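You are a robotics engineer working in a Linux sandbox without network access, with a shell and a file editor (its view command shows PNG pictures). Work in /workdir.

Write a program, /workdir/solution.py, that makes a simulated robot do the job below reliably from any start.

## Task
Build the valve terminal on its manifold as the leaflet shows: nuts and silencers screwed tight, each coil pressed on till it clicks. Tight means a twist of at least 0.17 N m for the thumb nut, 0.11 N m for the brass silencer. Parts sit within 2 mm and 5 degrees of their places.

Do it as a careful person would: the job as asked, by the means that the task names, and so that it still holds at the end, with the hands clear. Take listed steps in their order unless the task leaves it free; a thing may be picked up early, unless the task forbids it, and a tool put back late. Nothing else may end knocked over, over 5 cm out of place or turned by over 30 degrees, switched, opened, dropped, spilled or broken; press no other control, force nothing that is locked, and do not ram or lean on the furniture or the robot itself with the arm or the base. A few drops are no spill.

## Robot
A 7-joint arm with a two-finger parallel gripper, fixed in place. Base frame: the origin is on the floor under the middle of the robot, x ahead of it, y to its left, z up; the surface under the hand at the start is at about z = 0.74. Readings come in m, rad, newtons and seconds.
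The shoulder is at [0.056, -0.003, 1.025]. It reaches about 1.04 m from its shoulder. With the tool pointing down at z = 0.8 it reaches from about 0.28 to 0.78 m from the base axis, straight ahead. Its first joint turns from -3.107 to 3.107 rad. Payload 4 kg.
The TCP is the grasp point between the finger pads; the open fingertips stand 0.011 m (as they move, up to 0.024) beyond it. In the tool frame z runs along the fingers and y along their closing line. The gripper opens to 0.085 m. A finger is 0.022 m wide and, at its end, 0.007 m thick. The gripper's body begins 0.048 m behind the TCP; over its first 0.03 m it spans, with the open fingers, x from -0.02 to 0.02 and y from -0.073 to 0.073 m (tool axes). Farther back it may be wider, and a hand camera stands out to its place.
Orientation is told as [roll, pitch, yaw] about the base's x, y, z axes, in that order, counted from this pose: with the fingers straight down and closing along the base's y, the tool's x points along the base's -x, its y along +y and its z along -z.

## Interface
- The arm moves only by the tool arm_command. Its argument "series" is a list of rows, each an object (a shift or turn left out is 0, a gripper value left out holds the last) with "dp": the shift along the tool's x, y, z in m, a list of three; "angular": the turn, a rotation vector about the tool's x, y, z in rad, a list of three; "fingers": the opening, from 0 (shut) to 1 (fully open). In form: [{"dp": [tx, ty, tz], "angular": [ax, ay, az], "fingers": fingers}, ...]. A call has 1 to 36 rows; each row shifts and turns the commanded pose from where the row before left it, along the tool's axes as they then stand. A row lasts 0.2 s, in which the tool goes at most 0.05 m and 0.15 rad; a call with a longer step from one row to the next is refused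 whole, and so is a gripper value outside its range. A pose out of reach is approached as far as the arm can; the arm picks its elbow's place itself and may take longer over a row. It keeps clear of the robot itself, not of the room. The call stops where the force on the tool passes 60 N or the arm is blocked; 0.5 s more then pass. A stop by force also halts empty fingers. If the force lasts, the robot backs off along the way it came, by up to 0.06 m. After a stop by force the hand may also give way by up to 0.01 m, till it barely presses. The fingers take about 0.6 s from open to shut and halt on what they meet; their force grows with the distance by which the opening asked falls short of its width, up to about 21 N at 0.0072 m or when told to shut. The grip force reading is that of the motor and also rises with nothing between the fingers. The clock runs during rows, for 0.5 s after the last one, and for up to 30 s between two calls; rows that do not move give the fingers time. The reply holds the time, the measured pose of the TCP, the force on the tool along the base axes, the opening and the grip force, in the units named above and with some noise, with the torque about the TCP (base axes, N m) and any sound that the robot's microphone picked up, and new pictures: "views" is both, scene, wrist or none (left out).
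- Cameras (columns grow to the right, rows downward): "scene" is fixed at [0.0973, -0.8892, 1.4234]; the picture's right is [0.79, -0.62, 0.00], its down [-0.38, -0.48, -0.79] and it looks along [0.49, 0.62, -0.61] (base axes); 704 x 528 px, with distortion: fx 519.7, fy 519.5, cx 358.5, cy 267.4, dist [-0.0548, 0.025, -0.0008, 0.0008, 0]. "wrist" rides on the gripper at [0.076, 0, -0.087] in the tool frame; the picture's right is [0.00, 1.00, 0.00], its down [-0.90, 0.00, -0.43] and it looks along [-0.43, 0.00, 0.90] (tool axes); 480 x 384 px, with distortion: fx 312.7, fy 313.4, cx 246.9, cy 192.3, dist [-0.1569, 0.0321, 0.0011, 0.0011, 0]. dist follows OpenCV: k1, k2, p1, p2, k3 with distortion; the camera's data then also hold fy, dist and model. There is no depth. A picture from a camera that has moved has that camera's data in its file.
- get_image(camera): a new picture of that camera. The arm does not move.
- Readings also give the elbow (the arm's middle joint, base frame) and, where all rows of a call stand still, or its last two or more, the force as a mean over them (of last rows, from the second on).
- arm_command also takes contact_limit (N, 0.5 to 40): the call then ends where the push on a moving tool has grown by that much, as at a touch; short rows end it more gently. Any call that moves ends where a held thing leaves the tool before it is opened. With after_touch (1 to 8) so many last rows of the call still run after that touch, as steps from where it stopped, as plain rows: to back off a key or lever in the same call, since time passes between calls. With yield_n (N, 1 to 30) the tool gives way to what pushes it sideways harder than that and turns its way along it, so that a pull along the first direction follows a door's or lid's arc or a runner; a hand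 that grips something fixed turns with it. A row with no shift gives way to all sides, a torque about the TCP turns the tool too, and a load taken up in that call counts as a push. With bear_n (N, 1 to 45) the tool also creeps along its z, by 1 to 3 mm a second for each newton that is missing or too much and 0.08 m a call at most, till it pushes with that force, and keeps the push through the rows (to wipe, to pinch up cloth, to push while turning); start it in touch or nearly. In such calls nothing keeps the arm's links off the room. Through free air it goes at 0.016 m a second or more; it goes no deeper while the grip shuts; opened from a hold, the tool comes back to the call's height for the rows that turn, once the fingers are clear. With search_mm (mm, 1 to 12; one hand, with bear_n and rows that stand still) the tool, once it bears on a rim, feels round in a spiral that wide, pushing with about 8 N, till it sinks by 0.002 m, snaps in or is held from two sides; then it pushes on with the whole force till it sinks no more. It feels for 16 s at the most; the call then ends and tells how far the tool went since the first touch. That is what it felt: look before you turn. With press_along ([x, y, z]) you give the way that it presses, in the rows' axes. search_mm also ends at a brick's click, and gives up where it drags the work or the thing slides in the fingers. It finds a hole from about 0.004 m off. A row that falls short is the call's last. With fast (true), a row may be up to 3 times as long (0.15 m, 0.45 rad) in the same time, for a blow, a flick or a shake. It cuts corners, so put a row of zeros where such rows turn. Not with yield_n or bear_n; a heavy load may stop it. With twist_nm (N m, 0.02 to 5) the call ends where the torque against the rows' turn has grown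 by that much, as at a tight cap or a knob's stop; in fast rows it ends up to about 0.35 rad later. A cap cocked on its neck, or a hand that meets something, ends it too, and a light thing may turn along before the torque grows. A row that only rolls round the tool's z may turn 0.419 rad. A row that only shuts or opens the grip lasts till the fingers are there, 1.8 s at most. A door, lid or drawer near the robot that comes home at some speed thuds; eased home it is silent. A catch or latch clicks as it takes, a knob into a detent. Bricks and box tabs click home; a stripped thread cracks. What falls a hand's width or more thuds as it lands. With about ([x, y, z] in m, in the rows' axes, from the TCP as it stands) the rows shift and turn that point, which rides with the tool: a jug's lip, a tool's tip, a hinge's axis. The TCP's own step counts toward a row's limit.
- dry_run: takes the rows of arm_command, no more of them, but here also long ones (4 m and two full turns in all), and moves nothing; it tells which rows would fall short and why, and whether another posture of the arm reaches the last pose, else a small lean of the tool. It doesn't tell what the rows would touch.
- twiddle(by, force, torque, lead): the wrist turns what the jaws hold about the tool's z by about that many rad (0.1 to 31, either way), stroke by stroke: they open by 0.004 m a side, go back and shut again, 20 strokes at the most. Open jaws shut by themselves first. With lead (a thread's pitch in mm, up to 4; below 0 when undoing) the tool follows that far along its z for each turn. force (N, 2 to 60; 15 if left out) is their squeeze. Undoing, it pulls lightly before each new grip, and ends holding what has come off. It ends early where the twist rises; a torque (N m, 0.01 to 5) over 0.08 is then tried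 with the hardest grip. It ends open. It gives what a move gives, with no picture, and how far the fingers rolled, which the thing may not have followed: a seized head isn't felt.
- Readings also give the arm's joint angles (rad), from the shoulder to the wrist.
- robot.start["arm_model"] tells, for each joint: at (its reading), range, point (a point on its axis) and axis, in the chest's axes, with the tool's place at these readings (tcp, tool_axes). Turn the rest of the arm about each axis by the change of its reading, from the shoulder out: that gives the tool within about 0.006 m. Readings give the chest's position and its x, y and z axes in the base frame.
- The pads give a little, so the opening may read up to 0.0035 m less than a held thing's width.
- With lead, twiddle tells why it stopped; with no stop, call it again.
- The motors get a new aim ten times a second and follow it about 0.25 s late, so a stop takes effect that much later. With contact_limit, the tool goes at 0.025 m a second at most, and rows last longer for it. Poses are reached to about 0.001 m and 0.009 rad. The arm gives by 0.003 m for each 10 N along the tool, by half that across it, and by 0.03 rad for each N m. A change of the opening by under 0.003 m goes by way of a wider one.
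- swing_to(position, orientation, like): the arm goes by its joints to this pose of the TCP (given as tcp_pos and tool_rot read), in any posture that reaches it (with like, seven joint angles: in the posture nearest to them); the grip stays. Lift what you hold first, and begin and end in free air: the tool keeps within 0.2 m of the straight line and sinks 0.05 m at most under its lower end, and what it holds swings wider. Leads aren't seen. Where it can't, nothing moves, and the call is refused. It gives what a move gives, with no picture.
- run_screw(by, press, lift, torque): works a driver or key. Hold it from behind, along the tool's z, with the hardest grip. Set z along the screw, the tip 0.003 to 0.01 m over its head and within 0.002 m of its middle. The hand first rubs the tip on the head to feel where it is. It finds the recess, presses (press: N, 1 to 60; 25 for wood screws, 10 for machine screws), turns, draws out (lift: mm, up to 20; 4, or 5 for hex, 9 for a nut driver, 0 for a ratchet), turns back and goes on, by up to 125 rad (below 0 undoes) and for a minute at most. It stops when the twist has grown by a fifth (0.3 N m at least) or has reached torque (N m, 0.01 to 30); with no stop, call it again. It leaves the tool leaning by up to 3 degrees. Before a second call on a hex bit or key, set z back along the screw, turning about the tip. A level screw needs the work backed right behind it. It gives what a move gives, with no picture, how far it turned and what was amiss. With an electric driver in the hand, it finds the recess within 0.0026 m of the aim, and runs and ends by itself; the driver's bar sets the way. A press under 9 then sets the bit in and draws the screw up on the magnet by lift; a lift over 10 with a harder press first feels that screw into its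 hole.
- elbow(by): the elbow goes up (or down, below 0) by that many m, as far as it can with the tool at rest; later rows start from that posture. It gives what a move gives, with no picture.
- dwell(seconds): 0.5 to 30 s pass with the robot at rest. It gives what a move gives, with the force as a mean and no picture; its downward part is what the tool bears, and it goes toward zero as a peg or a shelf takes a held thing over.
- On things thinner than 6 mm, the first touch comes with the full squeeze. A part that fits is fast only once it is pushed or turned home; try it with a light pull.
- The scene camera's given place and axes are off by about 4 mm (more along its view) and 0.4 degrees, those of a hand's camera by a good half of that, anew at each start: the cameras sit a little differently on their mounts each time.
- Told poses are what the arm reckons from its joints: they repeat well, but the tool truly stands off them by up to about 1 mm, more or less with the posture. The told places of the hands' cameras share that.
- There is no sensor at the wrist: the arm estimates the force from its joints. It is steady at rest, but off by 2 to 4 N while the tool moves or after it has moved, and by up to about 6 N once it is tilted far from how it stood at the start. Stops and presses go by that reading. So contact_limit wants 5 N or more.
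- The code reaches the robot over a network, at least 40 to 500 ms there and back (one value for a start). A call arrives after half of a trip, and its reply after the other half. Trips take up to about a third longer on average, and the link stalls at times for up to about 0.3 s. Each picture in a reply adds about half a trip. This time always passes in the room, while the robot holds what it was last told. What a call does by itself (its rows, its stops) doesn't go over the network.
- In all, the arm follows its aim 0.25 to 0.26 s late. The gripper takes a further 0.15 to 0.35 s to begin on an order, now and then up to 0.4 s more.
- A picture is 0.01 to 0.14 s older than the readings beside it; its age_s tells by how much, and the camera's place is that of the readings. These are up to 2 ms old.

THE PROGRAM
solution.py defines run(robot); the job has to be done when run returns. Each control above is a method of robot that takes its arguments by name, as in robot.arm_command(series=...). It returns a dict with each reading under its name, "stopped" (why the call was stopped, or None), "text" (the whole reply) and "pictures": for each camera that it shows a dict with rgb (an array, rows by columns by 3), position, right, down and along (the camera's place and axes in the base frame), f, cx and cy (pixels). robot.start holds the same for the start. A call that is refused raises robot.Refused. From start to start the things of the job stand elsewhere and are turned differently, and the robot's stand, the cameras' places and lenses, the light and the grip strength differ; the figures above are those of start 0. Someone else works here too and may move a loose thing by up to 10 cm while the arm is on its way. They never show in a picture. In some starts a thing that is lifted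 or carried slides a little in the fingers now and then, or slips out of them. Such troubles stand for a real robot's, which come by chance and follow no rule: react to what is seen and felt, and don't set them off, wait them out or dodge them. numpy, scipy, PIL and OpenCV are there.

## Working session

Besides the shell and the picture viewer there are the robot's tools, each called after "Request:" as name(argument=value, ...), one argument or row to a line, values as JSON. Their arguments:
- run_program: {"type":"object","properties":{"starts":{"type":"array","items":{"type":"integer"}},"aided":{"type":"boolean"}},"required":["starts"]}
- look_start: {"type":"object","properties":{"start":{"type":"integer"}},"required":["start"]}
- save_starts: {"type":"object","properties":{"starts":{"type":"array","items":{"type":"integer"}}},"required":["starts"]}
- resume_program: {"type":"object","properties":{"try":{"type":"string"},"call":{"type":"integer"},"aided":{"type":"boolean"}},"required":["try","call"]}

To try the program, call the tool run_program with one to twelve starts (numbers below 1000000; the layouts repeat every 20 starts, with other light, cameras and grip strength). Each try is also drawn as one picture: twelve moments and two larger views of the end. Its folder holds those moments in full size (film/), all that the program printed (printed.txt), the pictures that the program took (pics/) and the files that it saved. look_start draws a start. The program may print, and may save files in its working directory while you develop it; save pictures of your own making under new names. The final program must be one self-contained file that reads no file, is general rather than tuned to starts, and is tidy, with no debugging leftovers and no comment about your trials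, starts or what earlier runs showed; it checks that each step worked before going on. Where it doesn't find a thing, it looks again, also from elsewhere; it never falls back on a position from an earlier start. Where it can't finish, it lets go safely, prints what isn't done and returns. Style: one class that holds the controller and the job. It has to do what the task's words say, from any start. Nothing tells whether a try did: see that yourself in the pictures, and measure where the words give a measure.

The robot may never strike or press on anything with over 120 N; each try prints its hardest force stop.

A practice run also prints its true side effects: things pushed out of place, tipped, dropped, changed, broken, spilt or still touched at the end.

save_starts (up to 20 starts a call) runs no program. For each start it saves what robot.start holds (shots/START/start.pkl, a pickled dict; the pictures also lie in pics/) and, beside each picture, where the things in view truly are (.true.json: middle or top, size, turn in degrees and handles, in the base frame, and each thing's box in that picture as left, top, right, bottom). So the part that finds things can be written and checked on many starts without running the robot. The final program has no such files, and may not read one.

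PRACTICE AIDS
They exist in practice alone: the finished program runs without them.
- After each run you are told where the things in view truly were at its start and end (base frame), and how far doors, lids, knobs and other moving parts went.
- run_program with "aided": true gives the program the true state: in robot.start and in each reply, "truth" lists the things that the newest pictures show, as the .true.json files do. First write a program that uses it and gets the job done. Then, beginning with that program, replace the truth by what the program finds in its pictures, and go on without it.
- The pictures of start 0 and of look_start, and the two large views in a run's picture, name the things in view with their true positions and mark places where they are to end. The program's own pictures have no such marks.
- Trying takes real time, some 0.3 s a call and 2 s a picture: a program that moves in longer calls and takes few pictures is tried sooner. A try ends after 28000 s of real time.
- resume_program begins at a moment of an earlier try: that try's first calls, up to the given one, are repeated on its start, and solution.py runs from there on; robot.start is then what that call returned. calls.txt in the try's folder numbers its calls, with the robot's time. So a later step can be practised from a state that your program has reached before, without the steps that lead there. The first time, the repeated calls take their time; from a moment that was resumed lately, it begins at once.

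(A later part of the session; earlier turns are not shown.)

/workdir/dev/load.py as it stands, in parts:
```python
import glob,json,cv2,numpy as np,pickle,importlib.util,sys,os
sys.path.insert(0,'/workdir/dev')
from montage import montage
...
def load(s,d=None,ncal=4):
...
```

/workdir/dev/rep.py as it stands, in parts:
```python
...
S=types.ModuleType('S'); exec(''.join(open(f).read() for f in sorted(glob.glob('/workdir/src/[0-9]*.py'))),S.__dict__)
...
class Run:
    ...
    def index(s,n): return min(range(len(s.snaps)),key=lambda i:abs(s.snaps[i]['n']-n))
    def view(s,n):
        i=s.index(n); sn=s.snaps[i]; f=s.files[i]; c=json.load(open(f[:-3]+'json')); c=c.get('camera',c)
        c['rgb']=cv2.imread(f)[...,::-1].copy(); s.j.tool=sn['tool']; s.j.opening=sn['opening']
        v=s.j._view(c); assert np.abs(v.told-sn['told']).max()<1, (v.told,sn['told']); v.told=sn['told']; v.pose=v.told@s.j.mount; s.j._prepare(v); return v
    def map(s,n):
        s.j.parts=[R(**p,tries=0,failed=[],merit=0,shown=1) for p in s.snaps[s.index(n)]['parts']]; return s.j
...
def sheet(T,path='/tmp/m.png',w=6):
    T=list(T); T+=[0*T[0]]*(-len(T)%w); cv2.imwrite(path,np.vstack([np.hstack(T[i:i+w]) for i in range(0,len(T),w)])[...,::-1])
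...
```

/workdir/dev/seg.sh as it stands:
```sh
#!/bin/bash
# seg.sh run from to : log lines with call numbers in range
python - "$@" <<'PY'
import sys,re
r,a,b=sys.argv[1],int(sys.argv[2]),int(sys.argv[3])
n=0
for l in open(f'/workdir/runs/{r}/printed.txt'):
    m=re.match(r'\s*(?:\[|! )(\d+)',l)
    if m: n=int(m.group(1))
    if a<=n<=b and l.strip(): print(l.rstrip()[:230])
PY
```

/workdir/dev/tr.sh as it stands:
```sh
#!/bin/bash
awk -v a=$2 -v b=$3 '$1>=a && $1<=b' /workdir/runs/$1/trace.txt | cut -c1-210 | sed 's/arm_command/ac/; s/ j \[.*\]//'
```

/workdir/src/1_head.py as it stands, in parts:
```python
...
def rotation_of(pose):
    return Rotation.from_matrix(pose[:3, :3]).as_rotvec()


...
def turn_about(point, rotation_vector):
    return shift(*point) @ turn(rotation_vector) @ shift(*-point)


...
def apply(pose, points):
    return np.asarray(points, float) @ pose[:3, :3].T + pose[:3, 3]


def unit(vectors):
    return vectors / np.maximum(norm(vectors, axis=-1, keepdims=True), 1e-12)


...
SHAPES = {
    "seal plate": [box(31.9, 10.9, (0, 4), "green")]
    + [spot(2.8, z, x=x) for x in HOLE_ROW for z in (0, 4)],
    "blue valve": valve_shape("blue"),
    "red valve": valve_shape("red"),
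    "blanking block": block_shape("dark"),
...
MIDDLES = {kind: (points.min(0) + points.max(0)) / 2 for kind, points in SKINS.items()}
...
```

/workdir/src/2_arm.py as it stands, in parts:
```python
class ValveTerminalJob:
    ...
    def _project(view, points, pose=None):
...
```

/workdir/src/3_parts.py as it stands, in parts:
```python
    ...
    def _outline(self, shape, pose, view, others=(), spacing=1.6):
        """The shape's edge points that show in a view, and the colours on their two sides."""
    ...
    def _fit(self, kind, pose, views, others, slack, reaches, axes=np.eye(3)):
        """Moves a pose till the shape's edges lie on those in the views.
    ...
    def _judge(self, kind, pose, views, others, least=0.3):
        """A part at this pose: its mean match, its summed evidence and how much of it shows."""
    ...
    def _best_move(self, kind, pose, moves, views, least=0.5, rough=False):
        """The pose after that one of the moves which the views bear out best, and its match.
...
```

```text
start 77: the program ran to its end; ended at 1616 s after 842 calls; force stops 0; side effects: none; picture: runs/023_start77/film.png
truly, at the start (base frame, m): seal plate middle [0.688, 0.275, 0.758], turned -86.0 degrees; seal plate middle [0.691, 0.232, 0.758], turned -86.0 degrees; seal plate middle [0.693, 0.189, 0.758], turned -86.0 degrees; seal plate middle [0.696, 0.147, 0.758], turned -86.0 degrees; seal plate middle [0.699, 0.104, 0.758], turned -86.0 degrees; blue valve middle [0.383, 0.441, 0.763], turned -120.0 degrees; red valve middle [0.753, 0.544, 0.763], turned 178.0 degrees; blanking block middle [0.728, 0.453, 0.753], turned -169.0 degrees; blue valve middle [0.439, 0.234, 0.763], turned 46.0 degrees; red valve middle [0.705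, 0.613, 0.763], turned 5.0 degrees; clamp bar middle [0.595, -0.012, 0.762], turned 0.0 degrees; thumb nut middle [0.774, -0.127, 0.749], turned -77.0 degrees; thumb nut middle [0.763, -0.053, 0.749], turned -43.0 degrees; solenoid coil middle [0.337, -0.087, 0.753], turned -34.0 degrees; solenoid coil middle [0.509, 0.069, 0.761], turned -77.0 degrees; solenoid coil middle [0.614, -0.076, 0.761], turned -88.0 degrees
truly, at the end (base frame, m): seal plate middle [0.56, 0.286, 0.776], turned -89.0 degrees; seal plate middle [0.56, 0.248, 0.776], turned -90.0 degrees; seal plate middle [0.56, 0.21, 0.776], turned -90.0 degrees; seal plate middle [0.56, 0.172, 0.776], turned -90.0 degrees; blue valve middle [0.56, 0.172, 0.801], turned -90.0 degrees; red valve middle [0.56, 0.248, 0.801], turned -90.0 degrees; blanking block middle [0.56, 0.21, 0.791], turned -90.0 degrees; blue valve middle [0.56, 0.286, 0.801], turned -90.0 degrees; red valve middle [0.56, 0.134, 0.801], turned -90.0 degrees; clamp bar middle [0.55, 0.21, 0.808], turned 90.0 degrees; thumb nut middle [0.55, 0.32, 0.82], turned -175.0 degrees; thumb nut middle [0.55, 0.1, 0.821], turned -130.0 degrees; solenoid coil middle [0.579, 0.134, 0.818], turned 97.0 degrees; solenoid coil middle [0.579, 0.286, 0.817], turned -76.0 degrees; solenoid coil middle [0.579, 0.172, 0.818], turned -77.0 degrees; solenoid coil middle [0.579, 0.248, 0.817], turned 146.0 degrees
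                                                                                                                                                                                                                                                                                                                                                                                                                                                                                                                                                                                                                                                                                                                                                                                                                                                                                                                                                                                                                                                                                                                                                                                                                                                                                                                                                                                                                                                                                                                                                                                                                                                                                                                                                                                                                                                                                                                                                                                    
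78 LOST seal plate [32. 34. 86.]; 84 NEAR seal plate [([77.0, -9.0, -28.0], 22.4, 0.72, '')]; 102 HIGH seal plate 8.4; 106 HIGH seal plate 8.3; 111 HIGH seal plate 8.2; 260 LOST red valve [-70.  63. 102.]; 263 NEAR red valve [([-89.0, 87.0, -11.0], 0.0, 0.76, '')]; 570 NOCLICK; 592 NOCLICK; 628 LOST solenoid coil [-144.   85.   37.]; 634 NEAR solenoid coil [([-125.0, 104.0, -23.0], 90.0, 0.66, '')]; 670 LOST solenoid coil [ 10. -69. 147.]; 676 NEAR solenoid coil [([-97.0, -31.0, -23.0], 90.0, 0.64, '')]; 697 HIGH solenoid coil 2.4; 840 HOME [-0.4  1.  -1.1  1.5  0.9  1.3  0.3]  [] 19

start 78: the program ran to its end; ended at 1239 s after 659 calls; force stops 0; side effects: none; picture: runs/023_start78/film.png
truly, at the start (base frame, m): seal plate middle [0.688, -0.093, 0.758], turned -92.0 degrees; seal plate middle [0.686, -0.136, 0.758], turned -92.0 degrees; seal plate middle [0.685, -0.179, 0.758], turned -92.0 degrees; seal plate middle [0.683, -0.222, 0.758], turned -92.0 degrees; seal plate middle [0.682, -0.265, 0.758], turned -92.0 degrees; blue valve middle [0.42, 0.017, 0.763], turned -146.0 degrees; red valve middle [0.522, 0.146, 0.771], turned -2.0 degrees; blanking block middle [0.541, 0.246, 0.753], turned 138.0 degrees; blue valve middle [0.71, 0.025, 0.763], turned -169.0 degrees; red valve middle [0.726, 0.174, 0.763], turned -45.0 degrees; clamp bar middle [0.595, -0.412, 0.762], turned 0.0 degrees; thumb nut middle [0.386, -0.39, 0.749], turned -152.0 degrees; thumb nut middle [0.414, -0.217, 0.749], turned -45.0 degrees; solenoid coil middle [0.51, -0.291, 0.761], turned 167.0 degrees; solenoid coil middle [0.685, -0.352, 0.753], turned -83.0 degrees; solenoid coil middle [0.611, -0.326, 0.761], turned 56.0 degrees
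truly, at the end (base frame, m): seal plate middle [0.56, -0.266, 0.776], turned -90.0 degrees; seal plate middle [0.56, -0.114, 0.776], turned -90.0 degrees; seal plate middle [0.56, -0.152, 0.776], turned -90.0 degrees; blue valve middle [0.56, -0.114, 0.801], turned -90.0 degrees; red valve middle [0.56, -0.152, 0.801], turned -90.0 degrees; blanking block middle [0.56, -0.19, 0.791], turned 90.0 degrees; blue valve middle [0.56, -0.228, 0.801], turned -90.0 degrees; red valve middle [0.56, -0.266, 0.801], turned -90.0 degrees; clamp bar middle [0.549, -0.19, 0.808], turned -90.0 degrees; thumb nut middle [0.55, -0.08, 0.82], turned -43.0 degrees; thumb nut middle [0.55, -0.3, 0.821], turned -166.0 degrees; solenoid coil middle [0.579, -0.152, 0.817], turned 107.0 degrees; solenoid coil middle [0.579, -0.228, 0.818], turned -54.0 degrees; solenoid coil middle [0.579, -0.114, 0.817], turned 51.0 degrees; solenoid coil middle [0.579, -0.266, 0.818], turned 93.0 degrees; brass silencer middle [0.578, -0.042, 0.788], turned 109.0 degrees
                                                                                                                                                                                                                                                                                                                                                                                                                                                                                                                                                                                                                                                                                                                                                                                                                                                                                                                                                                                                                                                                                                                                                                                                                                                                                                                                                                                                 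                                                                                                                                                                                                                                                                                                                                                                                                                                                                                                                                                                                                                                                                                                                                                                                                                                                                                                                                                                                                                                                                                                      
441 NOPICK solenoid coil; 477 NOCLICK; 657 HOME [-0.9  1.  -0.9  1.   0.7  1.4  0.6]  [] 19

start 79: the program ran to its end; ended at 1543 s after 781 calls; force stops 0; side effects: none; picture: runs/023_start79/film.png
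truly, at the start (base frame, m): seal plate middle [0.688, 0.341, 0.758], turned -87.0 degrees; seal plate middle [0.69, 0.298, 0.758], turned -87.0 degrees; seal plate middle [0.692, 0.255, 0.758], turned -87.0 degrees; seal plate middle [0.694, 0.212, 0.758], turned -87.0 degrees; seal plate middle [0.696, 0.169, 0.758], turned -87.0 degrees; blue valve middle [0.519, 0.51, 0.771], turned 160.0 degrees; red valve middle [0.812, 0.538, 0.763], turned 13.0 degrees; blanking block middle [0.374, 0.539, 0.753], turned -2.0 degrees; blue valve middle [0.697, 0.405, 0.763], turned 88.0 degrees; red valve middle [0.442, 0.32, 0.763], turned -52.0 degrees; clamp bar middle [0.605, 0.046, 0.762], turned 0.0 degrees; thumb nut middle [0.802, -0.009, 0.749], turned -162.0 degrees; thumb nut middle [0.674, -0.14, 0.749], turned -91.0 degrees; solenoid coil middle [0.326, 0.157, 0.753], turned 29.0 degrees; solenoid coil middle [0.316, 0.077, 0.753], turned 14.0 degrees; solenoid coil middle [0.64, 0.107, 0.751], turned 83.0 degrees
truly, at the end (base frame, m): seal plate middle [0.56, 0.336, 0.776], turned 90.0 degrees; seal plate middle [0.56, 0.298, 0.776], turned -90.0 degrees; seal plate middle [0.56, 0.26, 0.776], turned -90.0 degrees; seal plate middle [0.56, 0.184, 0.776], turned -90.0 degrees; blue valve middle [0.56, 0.222, 0.801], turned -90.0 degrees; red valve middle [0.56, 0.185, 0.801], turned -90.0 degrees; blanking block middle [0.56, 0.26, 0.791], turned 90.0 degrees; blue valve middle [0.56, 0.336, 0.801], turned -90.0 degrees; red valve middle [0.559, 0.298, 0.801], turned -90.0 degrees; clamp bar middle [0.549, 0.261, 0.808], turned 90.0 degrees; thumb nut middle [0.55, 0.15, 0.821], turned 83.0 degrees; thumb nut middle [0.55, 0.37, 0.82], turned -73.0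 degrees; solenoid coil middle [0.579, 0.336, 0.817], turned -5.0 degrees; solenoid coil middle [0.579, 0.222, 0.818], turned 1.0 degrees; solenoid coil middle [0.579, 0.185, 0.818], turned -14.0 degrees; solenoid coil middle [0.578, 0.298, 0.817], turned 10.0 degrees
                                                                                                                                                                                                                                                                                                                                                                                                                                                                                                                                                                                                                                                                                                                                                                                                                                                                                                                                                                                                                                                                                                                                                                                                                                                                                                                                                                                                                                                                                                                                                                                                                                                                                                                                                                                                                                                                                                                                                                                                                                                                                                                                                                                                                   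     
305 NOPICK thumb nut; 308 NEAR thumb nut [([200.0, -328.0, -25.0], 0.0, 0.95, '')]; 494 NOCLICK; 534 HIGH solenoid coil 16.5; 538 HIGH solenoid coil 16.6; 543 HIGH solenoid coil 16.6; 548 HIGH solenoid coil 16.9; 553 HIGH solenoid coil 5.5; 557 HIGH solenoid coil 3.8; 562 HIGH solenoid coil 2.8; 566 NOCLICK; 779 HOME [-0.3  1.  -1.1  1.4  0.9  1.3  0.3]  [] 19

start 62: the program ran to its end; ended at 1667 s after 800 calls; force stops 0; side effects: none; picture: runs/023_start62/film.png
truly, at the start (base frame, m): seal plate middle [0.69, 0.222, 0.758], turned -92.0 degrees; seal plate middle [0.689, 0.179, 0.758], turned -92.0 degrees; seal plate middle [0.687, 0.136, 0.758], turned -92.0 degrees; seal plate middle [0.686, 0.093, 0.758], turned -92.0 degrees; seal plate middle [0.685, 0.05, 0.758], turned -92.0 degrees; blue valve middle [0.369, 0.383, 0.763], turned 143.0 degrees; red valve middle [0.712, 0.298, 0.763], turned 97.0 degrees; blanking block middle [0.504, 0.265, 0.761], turned 0.0 degrees; blue valve middle [0.437, 0.251, 0.763], turned 176.0 degrees; red valve middle [0.545, 0.532, 0.771], turned 68.0 degrees; clamp bar middle [0.595, -0.062, 0.762], turned 0.0 degrees; thumb nut middle [0.423, -0.131, 0.749], turned -4.0 degrees; thumb nut middle [0.728, -0.022, 0.749], turned 136.0 degrees; solenoid coil middle [0.385, -0.077, 0.753], turned -150.0 degrees; solenoid coil middle [0.474, -0.182, 0.761], turned 7.0 degrees; solenoid coil middle [0.616, 0.045, 0.761], turned -92.0 degrees
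truly, at the end (base frame, m): seal plate middle [0.56, 0.236, 0.776], turned -90.0 degrees; seal plate middle [0.56, 0.198, 0.776], turned -90.0 degrees; seal plate middle [0.56, 0.16, 0.776], turned -90.0 degrees; seal plate middle [0.56, 0.122, 0.776], turned -90.0 degrees; seal plate middle [0.56, 0.084, 0.776], turned -89.0 degrees; blue valve middle [0.56, 0.123, 0.801], turned -90.0 degrees; red valve middle [0.56, 0.198, 0.801], turned -90.0 degrees; blanking block middle [0.56, 0.16, 0.791], turned 90.0 degrees; blue valve middle [0.56, 0.236, 0.801], turned -90.0 degrees; red valve middle [0.56, 0.084, 0.801], turned -90.0 degrees; clamp bar middle [0.55, 0.161, 0.808], turned 90.0 degrees; thumb nut middle [0.55, 0.27, 0.82], turned -51.0 degrees; thumb nut middle [0.55, 0.05, 0.821], turned 152.0 degrees; solenoid coil middle [0.579, 0.198, 0.817], turned -70.0 degrees; solenoid coil middle [0.579, 0.123, 0.818], turned 31.0 degrees; solenoid coil middle [0.579, 0.236, 0.817], turned -93.0 degrees
                                                                                                                                                                                                                                                                                                                                                                                                                                                                                                                                                                                                                                                                                                                                                                                                                                                                                                                                                                                                                                                                                                                                                                                                                                                                                                                                                                                                                           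                                                                                                                                                                                                                                                                                                                                                                                                                                                                                                                                                                                                                                                                                                                            
58 LOST seal plate [145.  62.  33.]; 61 NEAR seal plate [([130.0, 61.0, -16.0], 0.0, 0.7, '')]; 61 NOPICK seal plate; 350 NOPICK thumb nut; 351 HOME [-1.2  1.1 -1.6  2.  -2.  -1.4  2.8] ; 357 HOME [-1.   1.6 -2.1  2.  -1.8 -2.   3.1] ; 389 NOPICK thumb nut; 392 NEAR thumb nut [([-185.0, -363.0, -2.0], 84.6, 0.8, ''), ([-55.0, -169.0, -22.0], 90.0, 0.69, '')]; 633 NOCLICK; 798 HOME [-0.6  1.1 -1.3  1.5  1.   1.4 -0. ]  [] 19

start 65: the program ran to its end; ended at 1225 s after 696 calls; force stops 0; side effects: none; picture: runs/023_start65/film.png
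truly, at the start (base frame, m): seal plate middle [0.684, 0.317, 0.758], turned -91.0 degrees; seal plate middle [0.683, 0.274, 0.758], turned -91.0 degrees; seal plate middle [0.682, 0.231, 0.758], turned -91.0 degrees; seal plate middle [0.681, 0.188, 0.758], turned -91.0 degrees; seal plate middle [0.681, 0.146, 0.758], turned -91.0 degrees; blue valve middle [0.61, 0.474, 0.771], turned 103.0 degrees; red valve middle [0.341, 0.211, 0.763], turned 70.0 degrees; blanking block middle [0.646, 0.388, 0.757], turned 83.0 degrees; blue valve middle [0.722, 0.405, 0.763], turned -16.0 degrees; red valve middle [0.367, 0.531, 0.763], turned -119.0 degrees; clamp bar middle [0.595, -0.012, 0.762], turned 0.0 degrees; thumb nut middle [0.557, -0.059, 0.757], turned -147.0 degrees; thumb nut middle [0.42, -0.087, 0.749], turned 9.0 degrees; solenoid coil middle [0.637, -0.19, 0.753], turned -3.0 degrees; solenoid coil middle [0.42, -0.251, 0.753], turned -116.0 degrees; solenoid coil middle [0.762, -0.21, 0.753], turned 165.0 degrees
truly, at the end (base frame, m): seal plate middle [0.56, 0.286, 0.776], turned -90.0 degrees; seal plate middle [0.56, 0.248, 0.776], turned -90.0 degrees; seal plate middle [0.56, 0.21, 0.776], turned -90.0 degrees; seal plate middle [0.56, 0.173, 0.776], turned -90.0 degrees; blue valve middle [0.56, 0.287, 0.801], turned -90.0 degrees; red valve middle [0.56, 0.248, 0.801], turned -89.0 degrees; blanking block middle [0.56, 0.211, 0.791], turned 90.0 degrees; blue valve middle [0.56, 0.173, 0.801], turned -90.0 degrees; red valve middle [0.56, 0.134, 0.801], turned -90.0 degrees; clamp bar middle [0.55, 0.211, 0.808], turned 90.0 degrees; thumb nut middle [0.55, 0.1, 0.821], turned -63.0 degrees; thumb nut middle [0.55, 0.32, 0.821], turned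 63.0 degrees; solenoid coil middle [0.579, 0.248, 0.817], turned 88.0 degrees; solenoid coil middle [0.579, 0.173, 0.817], turned -85.0 degrees; solenoid coil middle [0.579, 0.134, 0.817], turned 116.0 degrees; solenoid coil middle [0.579, 0.287, 0.817], turned -164.0 degrees
                                                                                                                                                                                                                                                                                                                                                                                                                                                                                                                                                                                                                                                                                                                                                                                                                                                                                                                                                                                                                                                                                                                                                                                                                                                                                                                                                                                                                                                                                                                                                                                                                                                                                                                                                                                                                                                                                                                                                                                                                                                                                                                                                                                                          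                                                                            
336 LOST thumb nut [-139. -297.   26.]; 339 NEAR thumb nut [([-142.0, -303.0, -22.0], 49.5, 0.83, '')]; 339 NOPICK thumb nut; 489 LOST solenoid coil [  53. -223.   90.]; 492 NEAR solenoid coil [([65.0, -312.0, -10.0], 0.0, 0.81, '')]; 567 NOCLICK; 694 HOME [-0.4  1.  -1.2  1.5  0.9  1.3  0.3]  [] 19

start 61: the program ran to its end; ended at 1391 s after 702 calls; force stops 0; side effects: none; picture: runs/023_start61/film.png
truly, at the start (base frame, m): seal plate middle [0.693, 0.244, 0.758], turned -92.0 degrees; seal plate middle [0.691, 0.201, 0.758], turned -92.0 degrees; seal plate middle [0.69, 0.158, 0.758], turned -92.0 degrees; seal plate middle [0.689, 0.115, 0.758], turned -92.0 degrees; seal plate middle [0.688, 0.072, 0.758], turned -92.0 degrees; blue valve middle [0.502, 0.551, 0.768], turned 35.0 degrees; red valve middle [0.447, 0.285, 0.763], turned 79.0 degrees; blanking block middle [0.598, 0.35, 0.761], turned 41.0 degrees; blue valve middle [0.577, 0.58, 0.763], turned -85.0 degrees; red valve middle [0.681, 0.392, 0.769], turned -32.0 degrees; clamp bar middle [0.595, -0.066, 0.762], turned -1.0 degrees; thumb nut middle [0.398, -0.222, 0.749], turned 10.0 degrees; thumb nut middle [0.75, -0.167, 0.749], turned 99.0 degrees; solenoid coil middle [0.647, -0.1, 0.761], turned -37.0 degrees; solenoid coil middle [0.374, -0.142, 0.753], turned 112.0 degrees; solenoid coil middle [0.522, -0.029, 0.755], turned -132.0 degrees
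truly, at the end (base frame, m): seal plate middle [0.56, 0.236, 0.776], turned -90.0 degrees; seal plate middle [0.56, 0.16, 0.776], turned -90.0 degrees; seal plate middle [0.56, 0.198, 0.776], turned -90.0 degrees; seal plate middle [0.56, 0.122, 0.776], turned -90.0 degrees; seal plate middle [0.56, 0.084, 0.776], turned -90.0 degrees; blue valve middle [0.56, 0.236, 0.801], turned -90.0 degrees; red valve middle [0.56, 0.198, 0.801], turned -90.0 degrees; blanking block middle [0.56, 0.16, 0.791], turned 90.0 degrees; blue valve middle [0.56, 0.122, 0.801], turned -90.0 degrees; red valve middle [0.56, 0.084, 0.801], turned -90.0 degrees; clamp bar middle [0.549, 0.16, 0.808], turned 90.0 degrees; thumb nut middle [0.55, 0.27, 0.82], turned 119.0 degrees; thumb nut middle [0.55, 0.05, 0.821], turned -18.0 degrees; solenoid coil middle [0.579, 0.236, 0.817], turned -53.0 degrees; solenoid coil middle [0.579, 0.122, 0.818], turned 141.0 degrees; solenoid coil middle [0.579, 0.084, 0.818], turned -142.0 degrees
                                                                                                                                                                                                                                                                                                                                                                                                                                                                                                                                                                                                                                                                                                                                                                                                                                                                                                                                                                                                                                                                                                                                                                                                                                                                                                                                                                                                                         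                                                                                                                                                                                                                                                                                                                                                                                                                                                                                                                                                                                                                                                                                                                                                                                                                                                                                                                                                                                                                                                                                           
45 STOCK 20; 509 NOCLICK; 700 HOME [-0.5  1.  -1.2  1.5  0.9  1.3  0.3]  [] 19

start 76: the program ran to its end; ended at 1570 s after 837 calls; force stops 0; side effects: none; picture: runs/023_start76/film.png
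truly, at the start (base frame, m): seal plate middle [0.679, 0.171, 0.758], turned -90.0 degrees; seal plate middle [0.679, 0.128, 0.758], turned -90.0 degrees; seal plate middle [0.679, 0.085, 0.758], turned -90.0 degrees; seal plate middle [0.679, 0.042, 0.758], turned -90.0 degrees; seal plate middle [0.679, -0.001, 0.758], turned -90.0 degrees; blue valve middle [0.526, 0.479, 0.771], turned -93.0 degrees; red valve middle [0.375, 0.088, 0.763], turned 16.0 degrees; blanking block middle [0.524, 0.419, 0.761], turned 168.0 degrees; blue valve middle [0.696, 0.288, 0.763], turned 115.0 degrees; red valve middle [0.46, 0.378, 0.771], turned -172.0 degrees; clamp bar middle [0.595, -0.112, 0.762], turned 0.0 degrees; thumb nut middle [0.764, -0.191, 0.749], turned -17.0 degrees; thumb nut middle [0.387, -0.258, 0.749], turned -46.0 degrees; solenoid coil middle [0.849, -0.16, 0.753], turned 40.0 degrees; solenoid coil middle [0.41, -0.187, 0.753], turned -41.0 degrees; solenoid coil middle [0.69, -0.064, 0.753], turned -173.0 degrees
truly, at the end (base frame, m): seal plate middle [0.56, 0.186, 0.776], turned -90.0 degrees; seal plate middle [0.56, 0.034, 0.776], turned -90.0 degrees; seal plate middle [0.56, 0.148, 0.776], turned -90.0 degrees; seal plate middle [0.56, 0.072, 0.776], turned -90.0 degrees; seal plate middle [0.56, 0.11, 0.776], turned -90.0 degrees; blue valve middle [0.56, 0.072, 0.801], turned -90.0 degrees; red valve middle [0.56, 0.148, 0.801], turned -90.0 degrees; blanking block middle [0.56, 0.11, 0.791], turned -90.0 degrees; blue valve middle [0.56, 0.186, 0.801], turned -90.0 degrees; red valve middle [0.56, 0.034, 0.801], turned -90.0 degrees; clamp bar middle [0.549, 0.11, 0.808], turned 90.0 degrees; thumb nut middle [0.55, 0.22, 0.82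], turned -121.0 degrees; thumb nut middle [0.55, 0.0, 0.821], turned -115.0 degrees; solenoid coil middle [0.579, 0.034, 0.818], turned 47.0 degrees; solenoid coil middle [0.579, 0.072, 0.818], turned -80.0 degrees; solenoid coil middle [0.579, 0.186, 0.817], turned -162.0 degrees
                                                                                                                                                                                                                                                                                                                                                                                                                                                                                                                                                                                                                                                                                                                                                                                                                                                                                                                                                                                                                                                                                                                                                                                                                                                                                                                                                                                                                                                                                                                                                                                                                                                                                                                                                                                                                                                                                                                                                
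79 NOPICK seal plate; 505 HIGH solenoid coil 18.3; 510 HIGH solenoid coil 18.0; 514 HIGH solenoid coil 18.5; 519 HIGH solenoid coil 18.2; 524 HIGH solenoid coil 17.9; 529 HIGH solenoid coil 18.3; 534 HIGH solenoid coil 18.0; 538 HIGH solenoid coil 18.3; 543 HIGH solenoid coil 17.5; 548 HIGH solenoid coil 18.5; 553 HIGH solenoid coil 5.1; 557 NOCLICK; 596 LOST solenoid coil [ 217. -208.  166.]; 602 NEAR solenoid coil [([266.0, -270.0, -23.0], 90.0, 0.61, '')]; 641 LOST solenoid coil [-162.  196.   87.]; 647 NEAR solenoid coil [([-132.0, 169.0, -23.0], 90.0, 0.6, '')]; 835 HOME [-0.7  1.1 -1.3  1.5  1.1  1.4  0.2]  [] 19
```

```bash
cd /workdir; ls runs/023_start60 runs/023_start60/film | head -40; for s in 60 64 68 71 72 77 78 79 62 65 61 76; do echo -n "$s snaps: $(grep -c 'heard: snap' runs/023_start$s/printed.txt) twist: $(grep -c 'rose to the torque' runs/023_start$s/printed.txt) pulls: $(grep -c 'pull True' runs/023_start$s/printed.txt) "; grep -o "heard: .*" runs/023_start$s/printed.txt | sort | uniq -c | tr '\n' ' '; grep "END\|built" runs/023_start$s/printed.txt | tr '\n' ' '; echo; done
```

```text
runs/023_start60:
calls.txt
film
film.png
pics
printed.txt
snaps.pkl
solution.py
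state105.pkl
state126.pkl
state146.pkl
state167.pkl
state188.pkl
state210.pkl
state229.pkl
state250.pkl
state271.pkl
state317.pkl
state383.pkl
state417.pkl
state442.pkl
state462.pkl
state47.pkl
state486.pkl
state507.pkl
state551.pkl
state572.pkl
state608.pkl
state633.pkl
state67.pkl
state691.pkl
state713.pkl
state86.pkl
tiles0.png
tiles1.png
trace.txt

runs/023_start60/film:
00_0s.png
01_36s.png
60 snaps: 4 twist: 5 pulls: 4       4 heard: snap'] The valve terminal is built. [715 1317] END cpu 83 
64 snaps: 4 twist: 5 pulls: 4       2 heard: snap', 'stopped in row 6: the force on the tool changed by as much as was asked; the commanded pos']       2 heard: snap'] The valve terminal is built. [734 1306] END cpu 86 
68 snaps: 4 twist: 5 pulls: 4       4 heard: snap'] The valve terminal is built. [741 1323] END cpu 83 
71 snaps: 4 twist: 5 pulls: 4       1 heard: snap', 'stopped in row 6: the force on the tool changed by as much as was asked; the commanded pos']       3 heard: snap'] The valve terminal is built. [808 1506] END cpu 162 
72 snaps: 4 twist: 5 pulls: 4       4 heard: snap'] The valve terminal is built. [733 1452] END cpu 87 
77 snaps: 4 twist: 5 pulls: 4       4 heard: snap'] The valve terminal is built. [842 1616] END cpu 155 
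78 snaps: 4 twist: 5 pulls: 4       1 heard: snap', 'stopped in row 6: the force on the tool changed by as much as was asked; the commanded pos']       3 heard: snap'] The valve terminal is built. [659 1239] END cpu 112 
79 snaps: 4 twist: 5 pulls: 4       1 heard: snap', 'stopped in row 6: the force on the tool changed by as much as was asked; the commanded pos']       3 heard: snap'] The valve terminal is built. [781 1543] END cpu 116 
62 snaps: 4 twist: 5 pulls: 4       4 heard: snap'] The valve terminal is built. [800 1666] END cpu 155 
65 snaps: 4 twist: 5 pulls: 4       1 heard: snap', 'stopped in row 10: the force on the tool changed by as much as was asked; the commanded po']       1 heard: snap', 'stopped in row 6: the force on the tool changed by as much as was asked; the commanded pos']       2 heard: snap'] The valve terminal is built. [696 1225] END cpu 77 
61 snaps: 4 twist: 5 pulls: 4       1 heard: snap', 'stopped in row 6: the force on the tool changed by as much as was asked; the commanded pos']       3 heard: snap'] The valve terminal is built. [702 1391] END cpu 103 
76 snaps: 4 twist: 5 pulls: 4       4 heard: snap'] The valve terminal is built. [837 1570] END cpu 148 
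```

View /workdir/runs/023_start77/film.png

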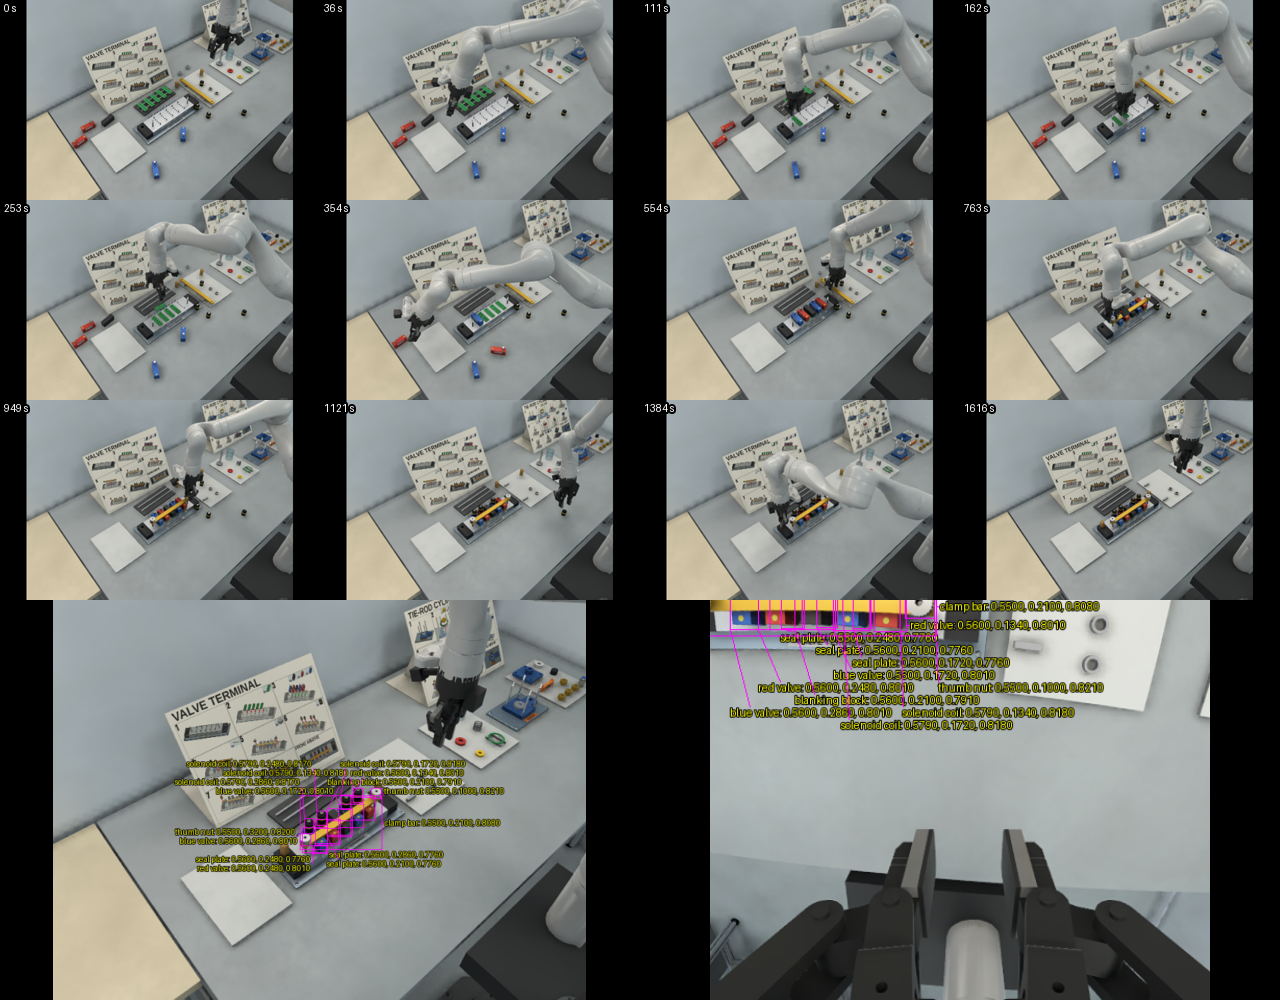

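```bash
cd /workdir; python - <<'E'
import pickle,glob,numpy as np
from types import SimpleNamespace
for d in sorted(glob.glob('runs/02[01]_start*')):
    try: s=pickle.load(open(d+'/snaps.pkl','rb'))
    except Exception as e: continue
    z0=s['station'][2,3]
    for sn in s['snaps'][::-1]:
        T=sn['truth']; n=[t for t in T if t['name']=='thumb nut']; b=[t for t in T if t['name']=='clamp bar']
        if len(n)==2 and b:
            print(d[5:],sn['n'],[t['centre'][2] for t in n],b[0]['centre'][2],b[0].get('tilt'),[t['centre'][2] for t in T if 'silenc' in t['name']]); break
E
dev/seg.sh 023_start62 340 400 | cut -c1-220; dev/tr.sh 023_start62 345 362
```

```text
020_start1 797 [0.821, 0.821] 0.808 0 []
020_start11 879 [0.82, 0.821] 0.807 0 []
020_start12 724 [0.821, 0.82] 0.807 0 []
020_start13 686 [0.821, 0.821] 0.808 0 []
020_start14 488 [0.749, 0.749] 0.762 0 []
020_start15 1047 [0.757, 0.749] 0.762 0 []
020_start17 740 [0.821, 0.821] 0.808 0 []
020_start18 733 [0.821, 0.821] 0.808 0 []
020_start19 813 [0.821, 0.821] 0.808 0 []
020_start4 697 [0.821, 0.821] 0.808 0 []
020_start7 233 [0.749, 0.749] 0.762 0 []
021_start20 946 [0.749, 0.826] 0.748 151 []
021_start22 1025 [0.826, 0.783] 0.808 0 []
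021_start23 973 [0.827, 0.826] 0.808 180 []
021_start24 918 [0.826, 0.826] 0.808 0 []
021_start27 595 [0.826, 0.827] 0.808 0 []
021_start28 892 [0.826, 0.826] 0.808 0 []
021_start29 1105 [0.826, 0.752] 0.816 5 []
021_start32 925 [0.826, 0.826] 0.808 0 []
021_start33 10163 [0.749, 0.757] 0.758 4 []
021_start38 916 [0.826, 0.826] 0.808 180 []
[342 580] plan thumb nut [ 423. -131.  749.] tilt 180.0 m0.85 final None
[342 580] plan thumb nut [ 423. -131.  749.] tilt 180.0 m0.85 stage c10.8 w24/42 a[3. 0. 7.] lean60>30 g90
[345 609]   hover True
[350 619] pick False w42.5 False
[350 619] NOPICK thumb nut
[351 628] HOME [-1.2  1.1 -1.6  2.  -2.  -1.4  2.8]
     ! 357 arm_command ['out of reach, approached as far as the arm can: row 4 (row 4: joint 6, 7 at its end (1 is ']
[357 636] HOME [-1.   1.6 -2.1  2.  -1.8 -2.   3.1]
     ! 358 arm_command ['out of reach, approached as far as the arm can: row 4 (row 4: joint 6, 7 at its end (1 is ']
[362 659] plan thumb nut [ 423. -131.  749.] tilt 180.0 m0.85 final None
[362 659] plan thumb nut [ 423. -131.  749.] tilt 180.0 m0.85 stage c12.2 w24/42 a[3. 0. 7.] lean60>30 g90
[365 689]   hover True
[368 695]   shut w23.3 g20.7 tip737.3 (-0.9, False) [1.2, -1.1, -1.2]
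[369 696] pick True w23.3 [ 0.4  0.  -0.4]
[372 701]   hand 0.17 [0. 0. 0.]
[377 710]   lower 0.2 xy [0.4 0.7] [-2.7, 0.8, 0.7] False
[386 724] plan thumb nut [ 373. -201.  752.] tilt 90.0 m0.81 final None
[386 724] plan thumb nut [ 373. -201.  752.] tilt 90.0 m0.81 stage c6.0 w24/42 a[ 0.  0. 12.] lean45>45 g0
[389 737]   hover False
[389 737] pick False w42.0 False
[389 737] NOPICK thumb nut
[392 745] NEAR thumb nut [([-185.0, -363.0, -2.0], 84.6, 0.8, ''), ([-55.0, -169.0, -22.0], 90.0, 0.69, '')]
346 ac 1  t610.9 [ 378.2 -153.1  782.2] r [ 0.01  1.04 -2.68] F [-0.5, -0.8, -0.7] w42.5 
347 ac 36 {'contact_limit': 8} t616.6 [ 393.6 -147.3  772.9] r [ 0.05 -1.04  0.39] F [0.0, 1.4, 0.1] w42.5 STOP
348 ac 4  t618.1 [ 358.3 -164.3  795.8] r [ 0.04 -1.04  0.4 ] F [0.2, -0.4, -0.6] w42.5 
349 dwell 0 {'seconds': 0.5} t619.3 [ 358.6 -164.1  795.6] r [ 0.05 -1.04  0.39] F [0.3, -0.2, 0.0] w42.5 
351 ac 31  t627.6 [ 412.1 -136.2  856.8] r [-0.    0.   -2.72] F [-1.1, 0.0, -0.3] w84.7 
352 ac 8  t630.1 [ 411.7 -136.3 1032.3] r [-0.    0.   -2.72] F [-0.7, 0.8, -0.1] w84.7 
354 ac 5  t632.0 [ 411.7 -134.7  855.7] r [ 0.   -0.   -2.72] F [-0.6, -0.1, 0.8] w84.7 
355 dwell 0 {'seconds': 0.5} t633.2 [ 411.8 -135.2  857.1] r [ 0.   -0.   -2.72] F [-0.9, 0.4, -0.1] w84.7 
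357 ac 14  t635.8 [ 416.1 -135.8  856.7] r [ 0.   -0.   -2.23] F [0.0, -0.5, 0.3] w84.7 
358 ac 8  t637.3 [ 416.  -134.3  914.7] r [ 0.    0.   -2.23] F [-1.1, -0.1, -0.6] w84.7 
359 swing_to 0 {'position': [0.41872047443594, -0.13517826854987197, 1.05], 'orientation': [0, 0, 2.829318774183246], 'like': [-0.31227387940654744, 0.3, 0, 1.5, 0, 1.3, 0]} t653.2 [ 419.  -134.9 1050.1] r [-0.
360 ac 19  t657.8 [ 431.  -139.9  856.1] r [-0.    0.   -0.75] F [-0.8, -0.6, -0.3] w84.7 
361 dwell 0 {'seconds': 0.5} t659.0 [ 431.7 -140.2  856.7] r [-0.   -0.   -0.76] F [-0.9, -0.8, -0.6] w84.7 
```

```bash
cd /workdir; dev/seg.sh 023_start76 490 560 | grep -v HIGH | cut -c1-160; dev/seg.sh 023_start79 520 570 | grep -v HIGH| cut -c1-160; dev/seg.sh 023_start72 300 480 | grep "thread\|twiddle\|hand\|lower" | cut -c1-160
```

```text
[490 892] plan solenoid coil [ 582. -150.  763.] tilt 0.0 m0.76 final c0.2 w22/40 a[-0.  0. 16.] lean0>0 g0
[493 896]   hover True
[496 902]   shut w21.6 g20.7 tip761.2 (0.6, False) [-1.4, 1.7, 0.8]
[497 903] pick True w21.6 [-0.2  0.   0.4]
[500 908]   hand 0.61 [0.9 0.6 9.2]
[505 914]   lower 18.3 xy [ 1. -0.] [-0.6, 2.7, 0.1] False
[510 920]   lower 18.0 xy [0.4 0.3] [-0.8, 2.1, 1.3] False
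[514 925]   lower 18.5 xy [ 0.3 -0.4] [1.0, 0.9, 2.6] False
[519 931]   lower 18.2 xy [1. 0.] [0.5, 2.7, 0.2] False
[524 937]   lower 17.9 xy [0.1 0.1] [1.6, 2.0, 0.2] False
[529 943]   lower 18.3 xy [0.1 0.3] [1.4, 1.4, 2.6] False
[534 949]   lower 18.0 xy [0.6 0.2] [1.7, 2.1, 1.2] False
[538 954]   lower 18.3 xy [0.1 0.2] [1.1, 2.1, 0.5] False
[543 960]   lower 17.5 xy [0.6 0.4] [-0.4, 1.8, 0.8] False
[548 966]   lower 18.5 xy [-0.7 -0. ] [-0.4, 2.3, 0.0] False
[553 974]   lower 5.1 xy [ 0.5 -0.6] [0.2, 0.6, 0.6] False
[557 978]   lower -1.2 xy [-0.3  1.8] [-0.1, 6.2, 0.6] False
[557 978] NOCLICK
     ! 558 arm_command ['heard: snap']
[521 998] plan solenoid coil [433. -28. 755.] tilt 0.0 m0.79 final c0.4 w22/40 a[-0.  0. 16.] lean0>0 g0
[524 1002]   hover True
[527 1008]   shut w22.1 g42.6 tip753.6 (-2.7, False) [1.1, -0.2, -1.8]
[528 1010] pick True w22.1 [0.4 0.  0.7]
[531 1015]   hand 0.62 [-0.1  2.1  9.2]
[534 1021]   lower 16.5 xy [0.6 0.3] [-1.9, 0.3, -0.6] False
[538 1026]   lower 16.6 xy [0.1 0.3] [-1.1, -1.7, 0.4] False
[543 1033]   lower 16.6 xy [0.2 0.4] [-0.1, -1.4, -1.2] False
[548 1040]   lower 16.9 xy [-0.4 -0.1] [-0.3, -2.1, -1.0] False
[553 1047]   lower 5.5 xy [-0.2  0.7] [-1.8, -2.3, -0.6] False
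[557 1052]   lower 3.8 xy [0.8 2.2] [-0.4, 0.8, 6.8] False
[562 1059]   lower 2.8 xy [ 0.4 -0.3] [4.2, -0.4, -4.1] False
[566 1064]   lower 1.9 xy [-1.1  1.7] [0.3, 0.2, 4.7] False
[566 1064] NOCLICK
     ! 567 arm_command ['heard: snap']
[315 526]   hand 0.80 [-0.2 -0.   0. ]
[319 532]   lower 0.2 xy [ 0.3 -0.3] [-0.1, -0.4, 6.7] False
[322 539]   thread True 5.0
[368 645]   hand 0.81 [-0.8 -0.2 -4.3]
[372 653]   lower 0.7 xy [-0.3 -0.7] [2.2, 1.2, -1.0] False
[387 675]   hand 0.87 [-0.6 -0.   0. ]
[389 679]   lower 0.3 xy [-0.2 -0.4] [-0.3, 0.1, 2.7] False
[392 685]   thread True 4.9
     ! 439 twiddle ['fingers rolled: 0.279', 'strokes: 2', 'stopped: the twist at the wrist rose to the torque asked for']
     ! 462 twiddle ['fingers rolled: 0.017', 'strokes: 2', 'stopped: the twist at the wrist rose to the torque asked for']
     ! 480 twiddle ['fingers rolled: 0.035', 'strokes: 2', 'stopped: the twist at the wrist rose to the torque asked for']
```

```bash
cd /workdir/dev; export OMP_NUM_THREADS=1 OPENBLAS_NUM_THREADS=1; cat > /tmp/h3.py <<'E'
import sys; sys.path.insert(0,'/workdir/dev')
from rep import *
from numpy.linalg import inv
T=[]
for name,n in (('022_start47',603),('023_start76',500),('023_start79',531),('023_start72',368)):
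    r=Run(name); j=r.map(n); v=r.view(n); sn=r.snaps[r.index(n)]; kind,grip,anch=sn['held']; tool=sn['tool']
    axes,expected=tool[:3,:3],tool@grip; anchor=S.apply(expected,anch); downwards=S.unit(axes@(axes[2]*(-1,0,-1)))
    moves=np.array([a*axes[:,0]+s*downwards for a in (0,-.8,.8) for s in np.arange(-5,15,.8)])
    out=[]
    for pitch in (None,0,-.08,.08,-.17,.17):
        if pitch is None: pose,m=expected,0
        else: pose,m=j._best_move(kind,S.turn_about(anchor,pitch*axes[:,1])@expected,moves,[v],.2)
        pose=j._fit(kind,pose,[v],[],(1.5,.1,.3,1e-3,.01,3e-3),(2,1.5,1,1),axes); f=j._judge(kind,pose,[v],[],.1)
        d=np.r_[S.apply(inv(tool)@pose,anch)-S.apply(grip,anch),np.degrees(S.rotation_of(inv(tool)@pose@inv(grip)))][[0,2,4]].round(1)
        print(name,pitch,round(m,2),round(f.match,2),round(f.merit),d)
        if pitch in (None,0,.17 if 'coil' in kind else -.08):
            c=S.apply(expected,S.MIDDLES[kind]); u=j._project(v,c); k=3.2; size=360
            im=cv2.warpAffine((255*(v.rgb/255.)**.6).astype(np.uint8),np.array([[k,0,size/2-k*u[0]],[0,k,size/2-k*u[1]]]),(size,size),flags=cv2.INTER_CUBIC)
            if pitch!=0:
              for q in j._project(v,j._outline(S.SHAPES[kind],pose,v,v.hand).points): cv2.circle(im,tuple(np.int32(((q-u)*k+size/2).round())),1,(255,0,255),-1)
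            T.append(im)
sheet(T[:9],w=3)
E
timeout 200 python /tmp/h3.py
```

```text
022_start47 None 0 0.56 77 [-0.3  0.1  0.1]
022_start47 0 0.52 0.55 75 [-0.6  0.6  0.1]
022_start47 -0.08 0.45 0.52 57 [ 0.  -1.  -3.3]
022_start47 0.08 0.57 0.6 102 [-0.1  0.6  4.1]
022_start47 -0.17 0.4 0.38 2 [ 0.7 -3.5 -9. ]
022_start47 0.17 0.58 0.62 112 [0.4 0.6 8.9]
023_start76 None 0 0.51 55 [-0.1  0.  -0. ]
023_start76 0 0.47 0.51 55 [-0.5  0.6  0.1]
023_start76 -0.08 0.44 0.46 33 [ 0.6 -1.8 -3.6]
023_start76 0.08 0.51 0.56 79 [-0.8  2.1  4.2]
023_start76 -0.17 0.4 0.37 -8 [-1.  -0.3 -9.1]
023_start76 0.17 0.54 0.61 107 [0.9 0.6 9.2]
023_start79 None 0 0.54 72 [-0.   0.   0.2]
023_start79 0 0.5 0.54 71 [-0.4  0.6  0.2]
023_start79 -0.08 0.45 0.5 49 [ 0.7 -1.8 -3.5]
023_start79 0.08 0.55 0.58 93 [-0.8  2.1  4. ]
023_start79 -0.17 0.39 0.4 8 [ 0.7 -3.5 -9. ]
023_start79 0.17 0.58 0.62 112 [-0.1  2.1  9.2]
023_start72 None 0 0.51 20 [-0.5 -0.  -0. ]
023_start72 0 0.42 0.51 21 [-0.9  0.5 -0. ]
023_start72 -0.08 0.75 0.81 40 [-0.8 -0.2 -4.3]
023_start72 0.08 0.41 0.5 20 [-0.  -0.2  4.2]
023_start72 -0.17 0.71 0.73 23 [-0.9 -0.9 -9.5]
023_start72 0.17 0.28 0.32 3 [ 0.8 -1.   9.4]
```

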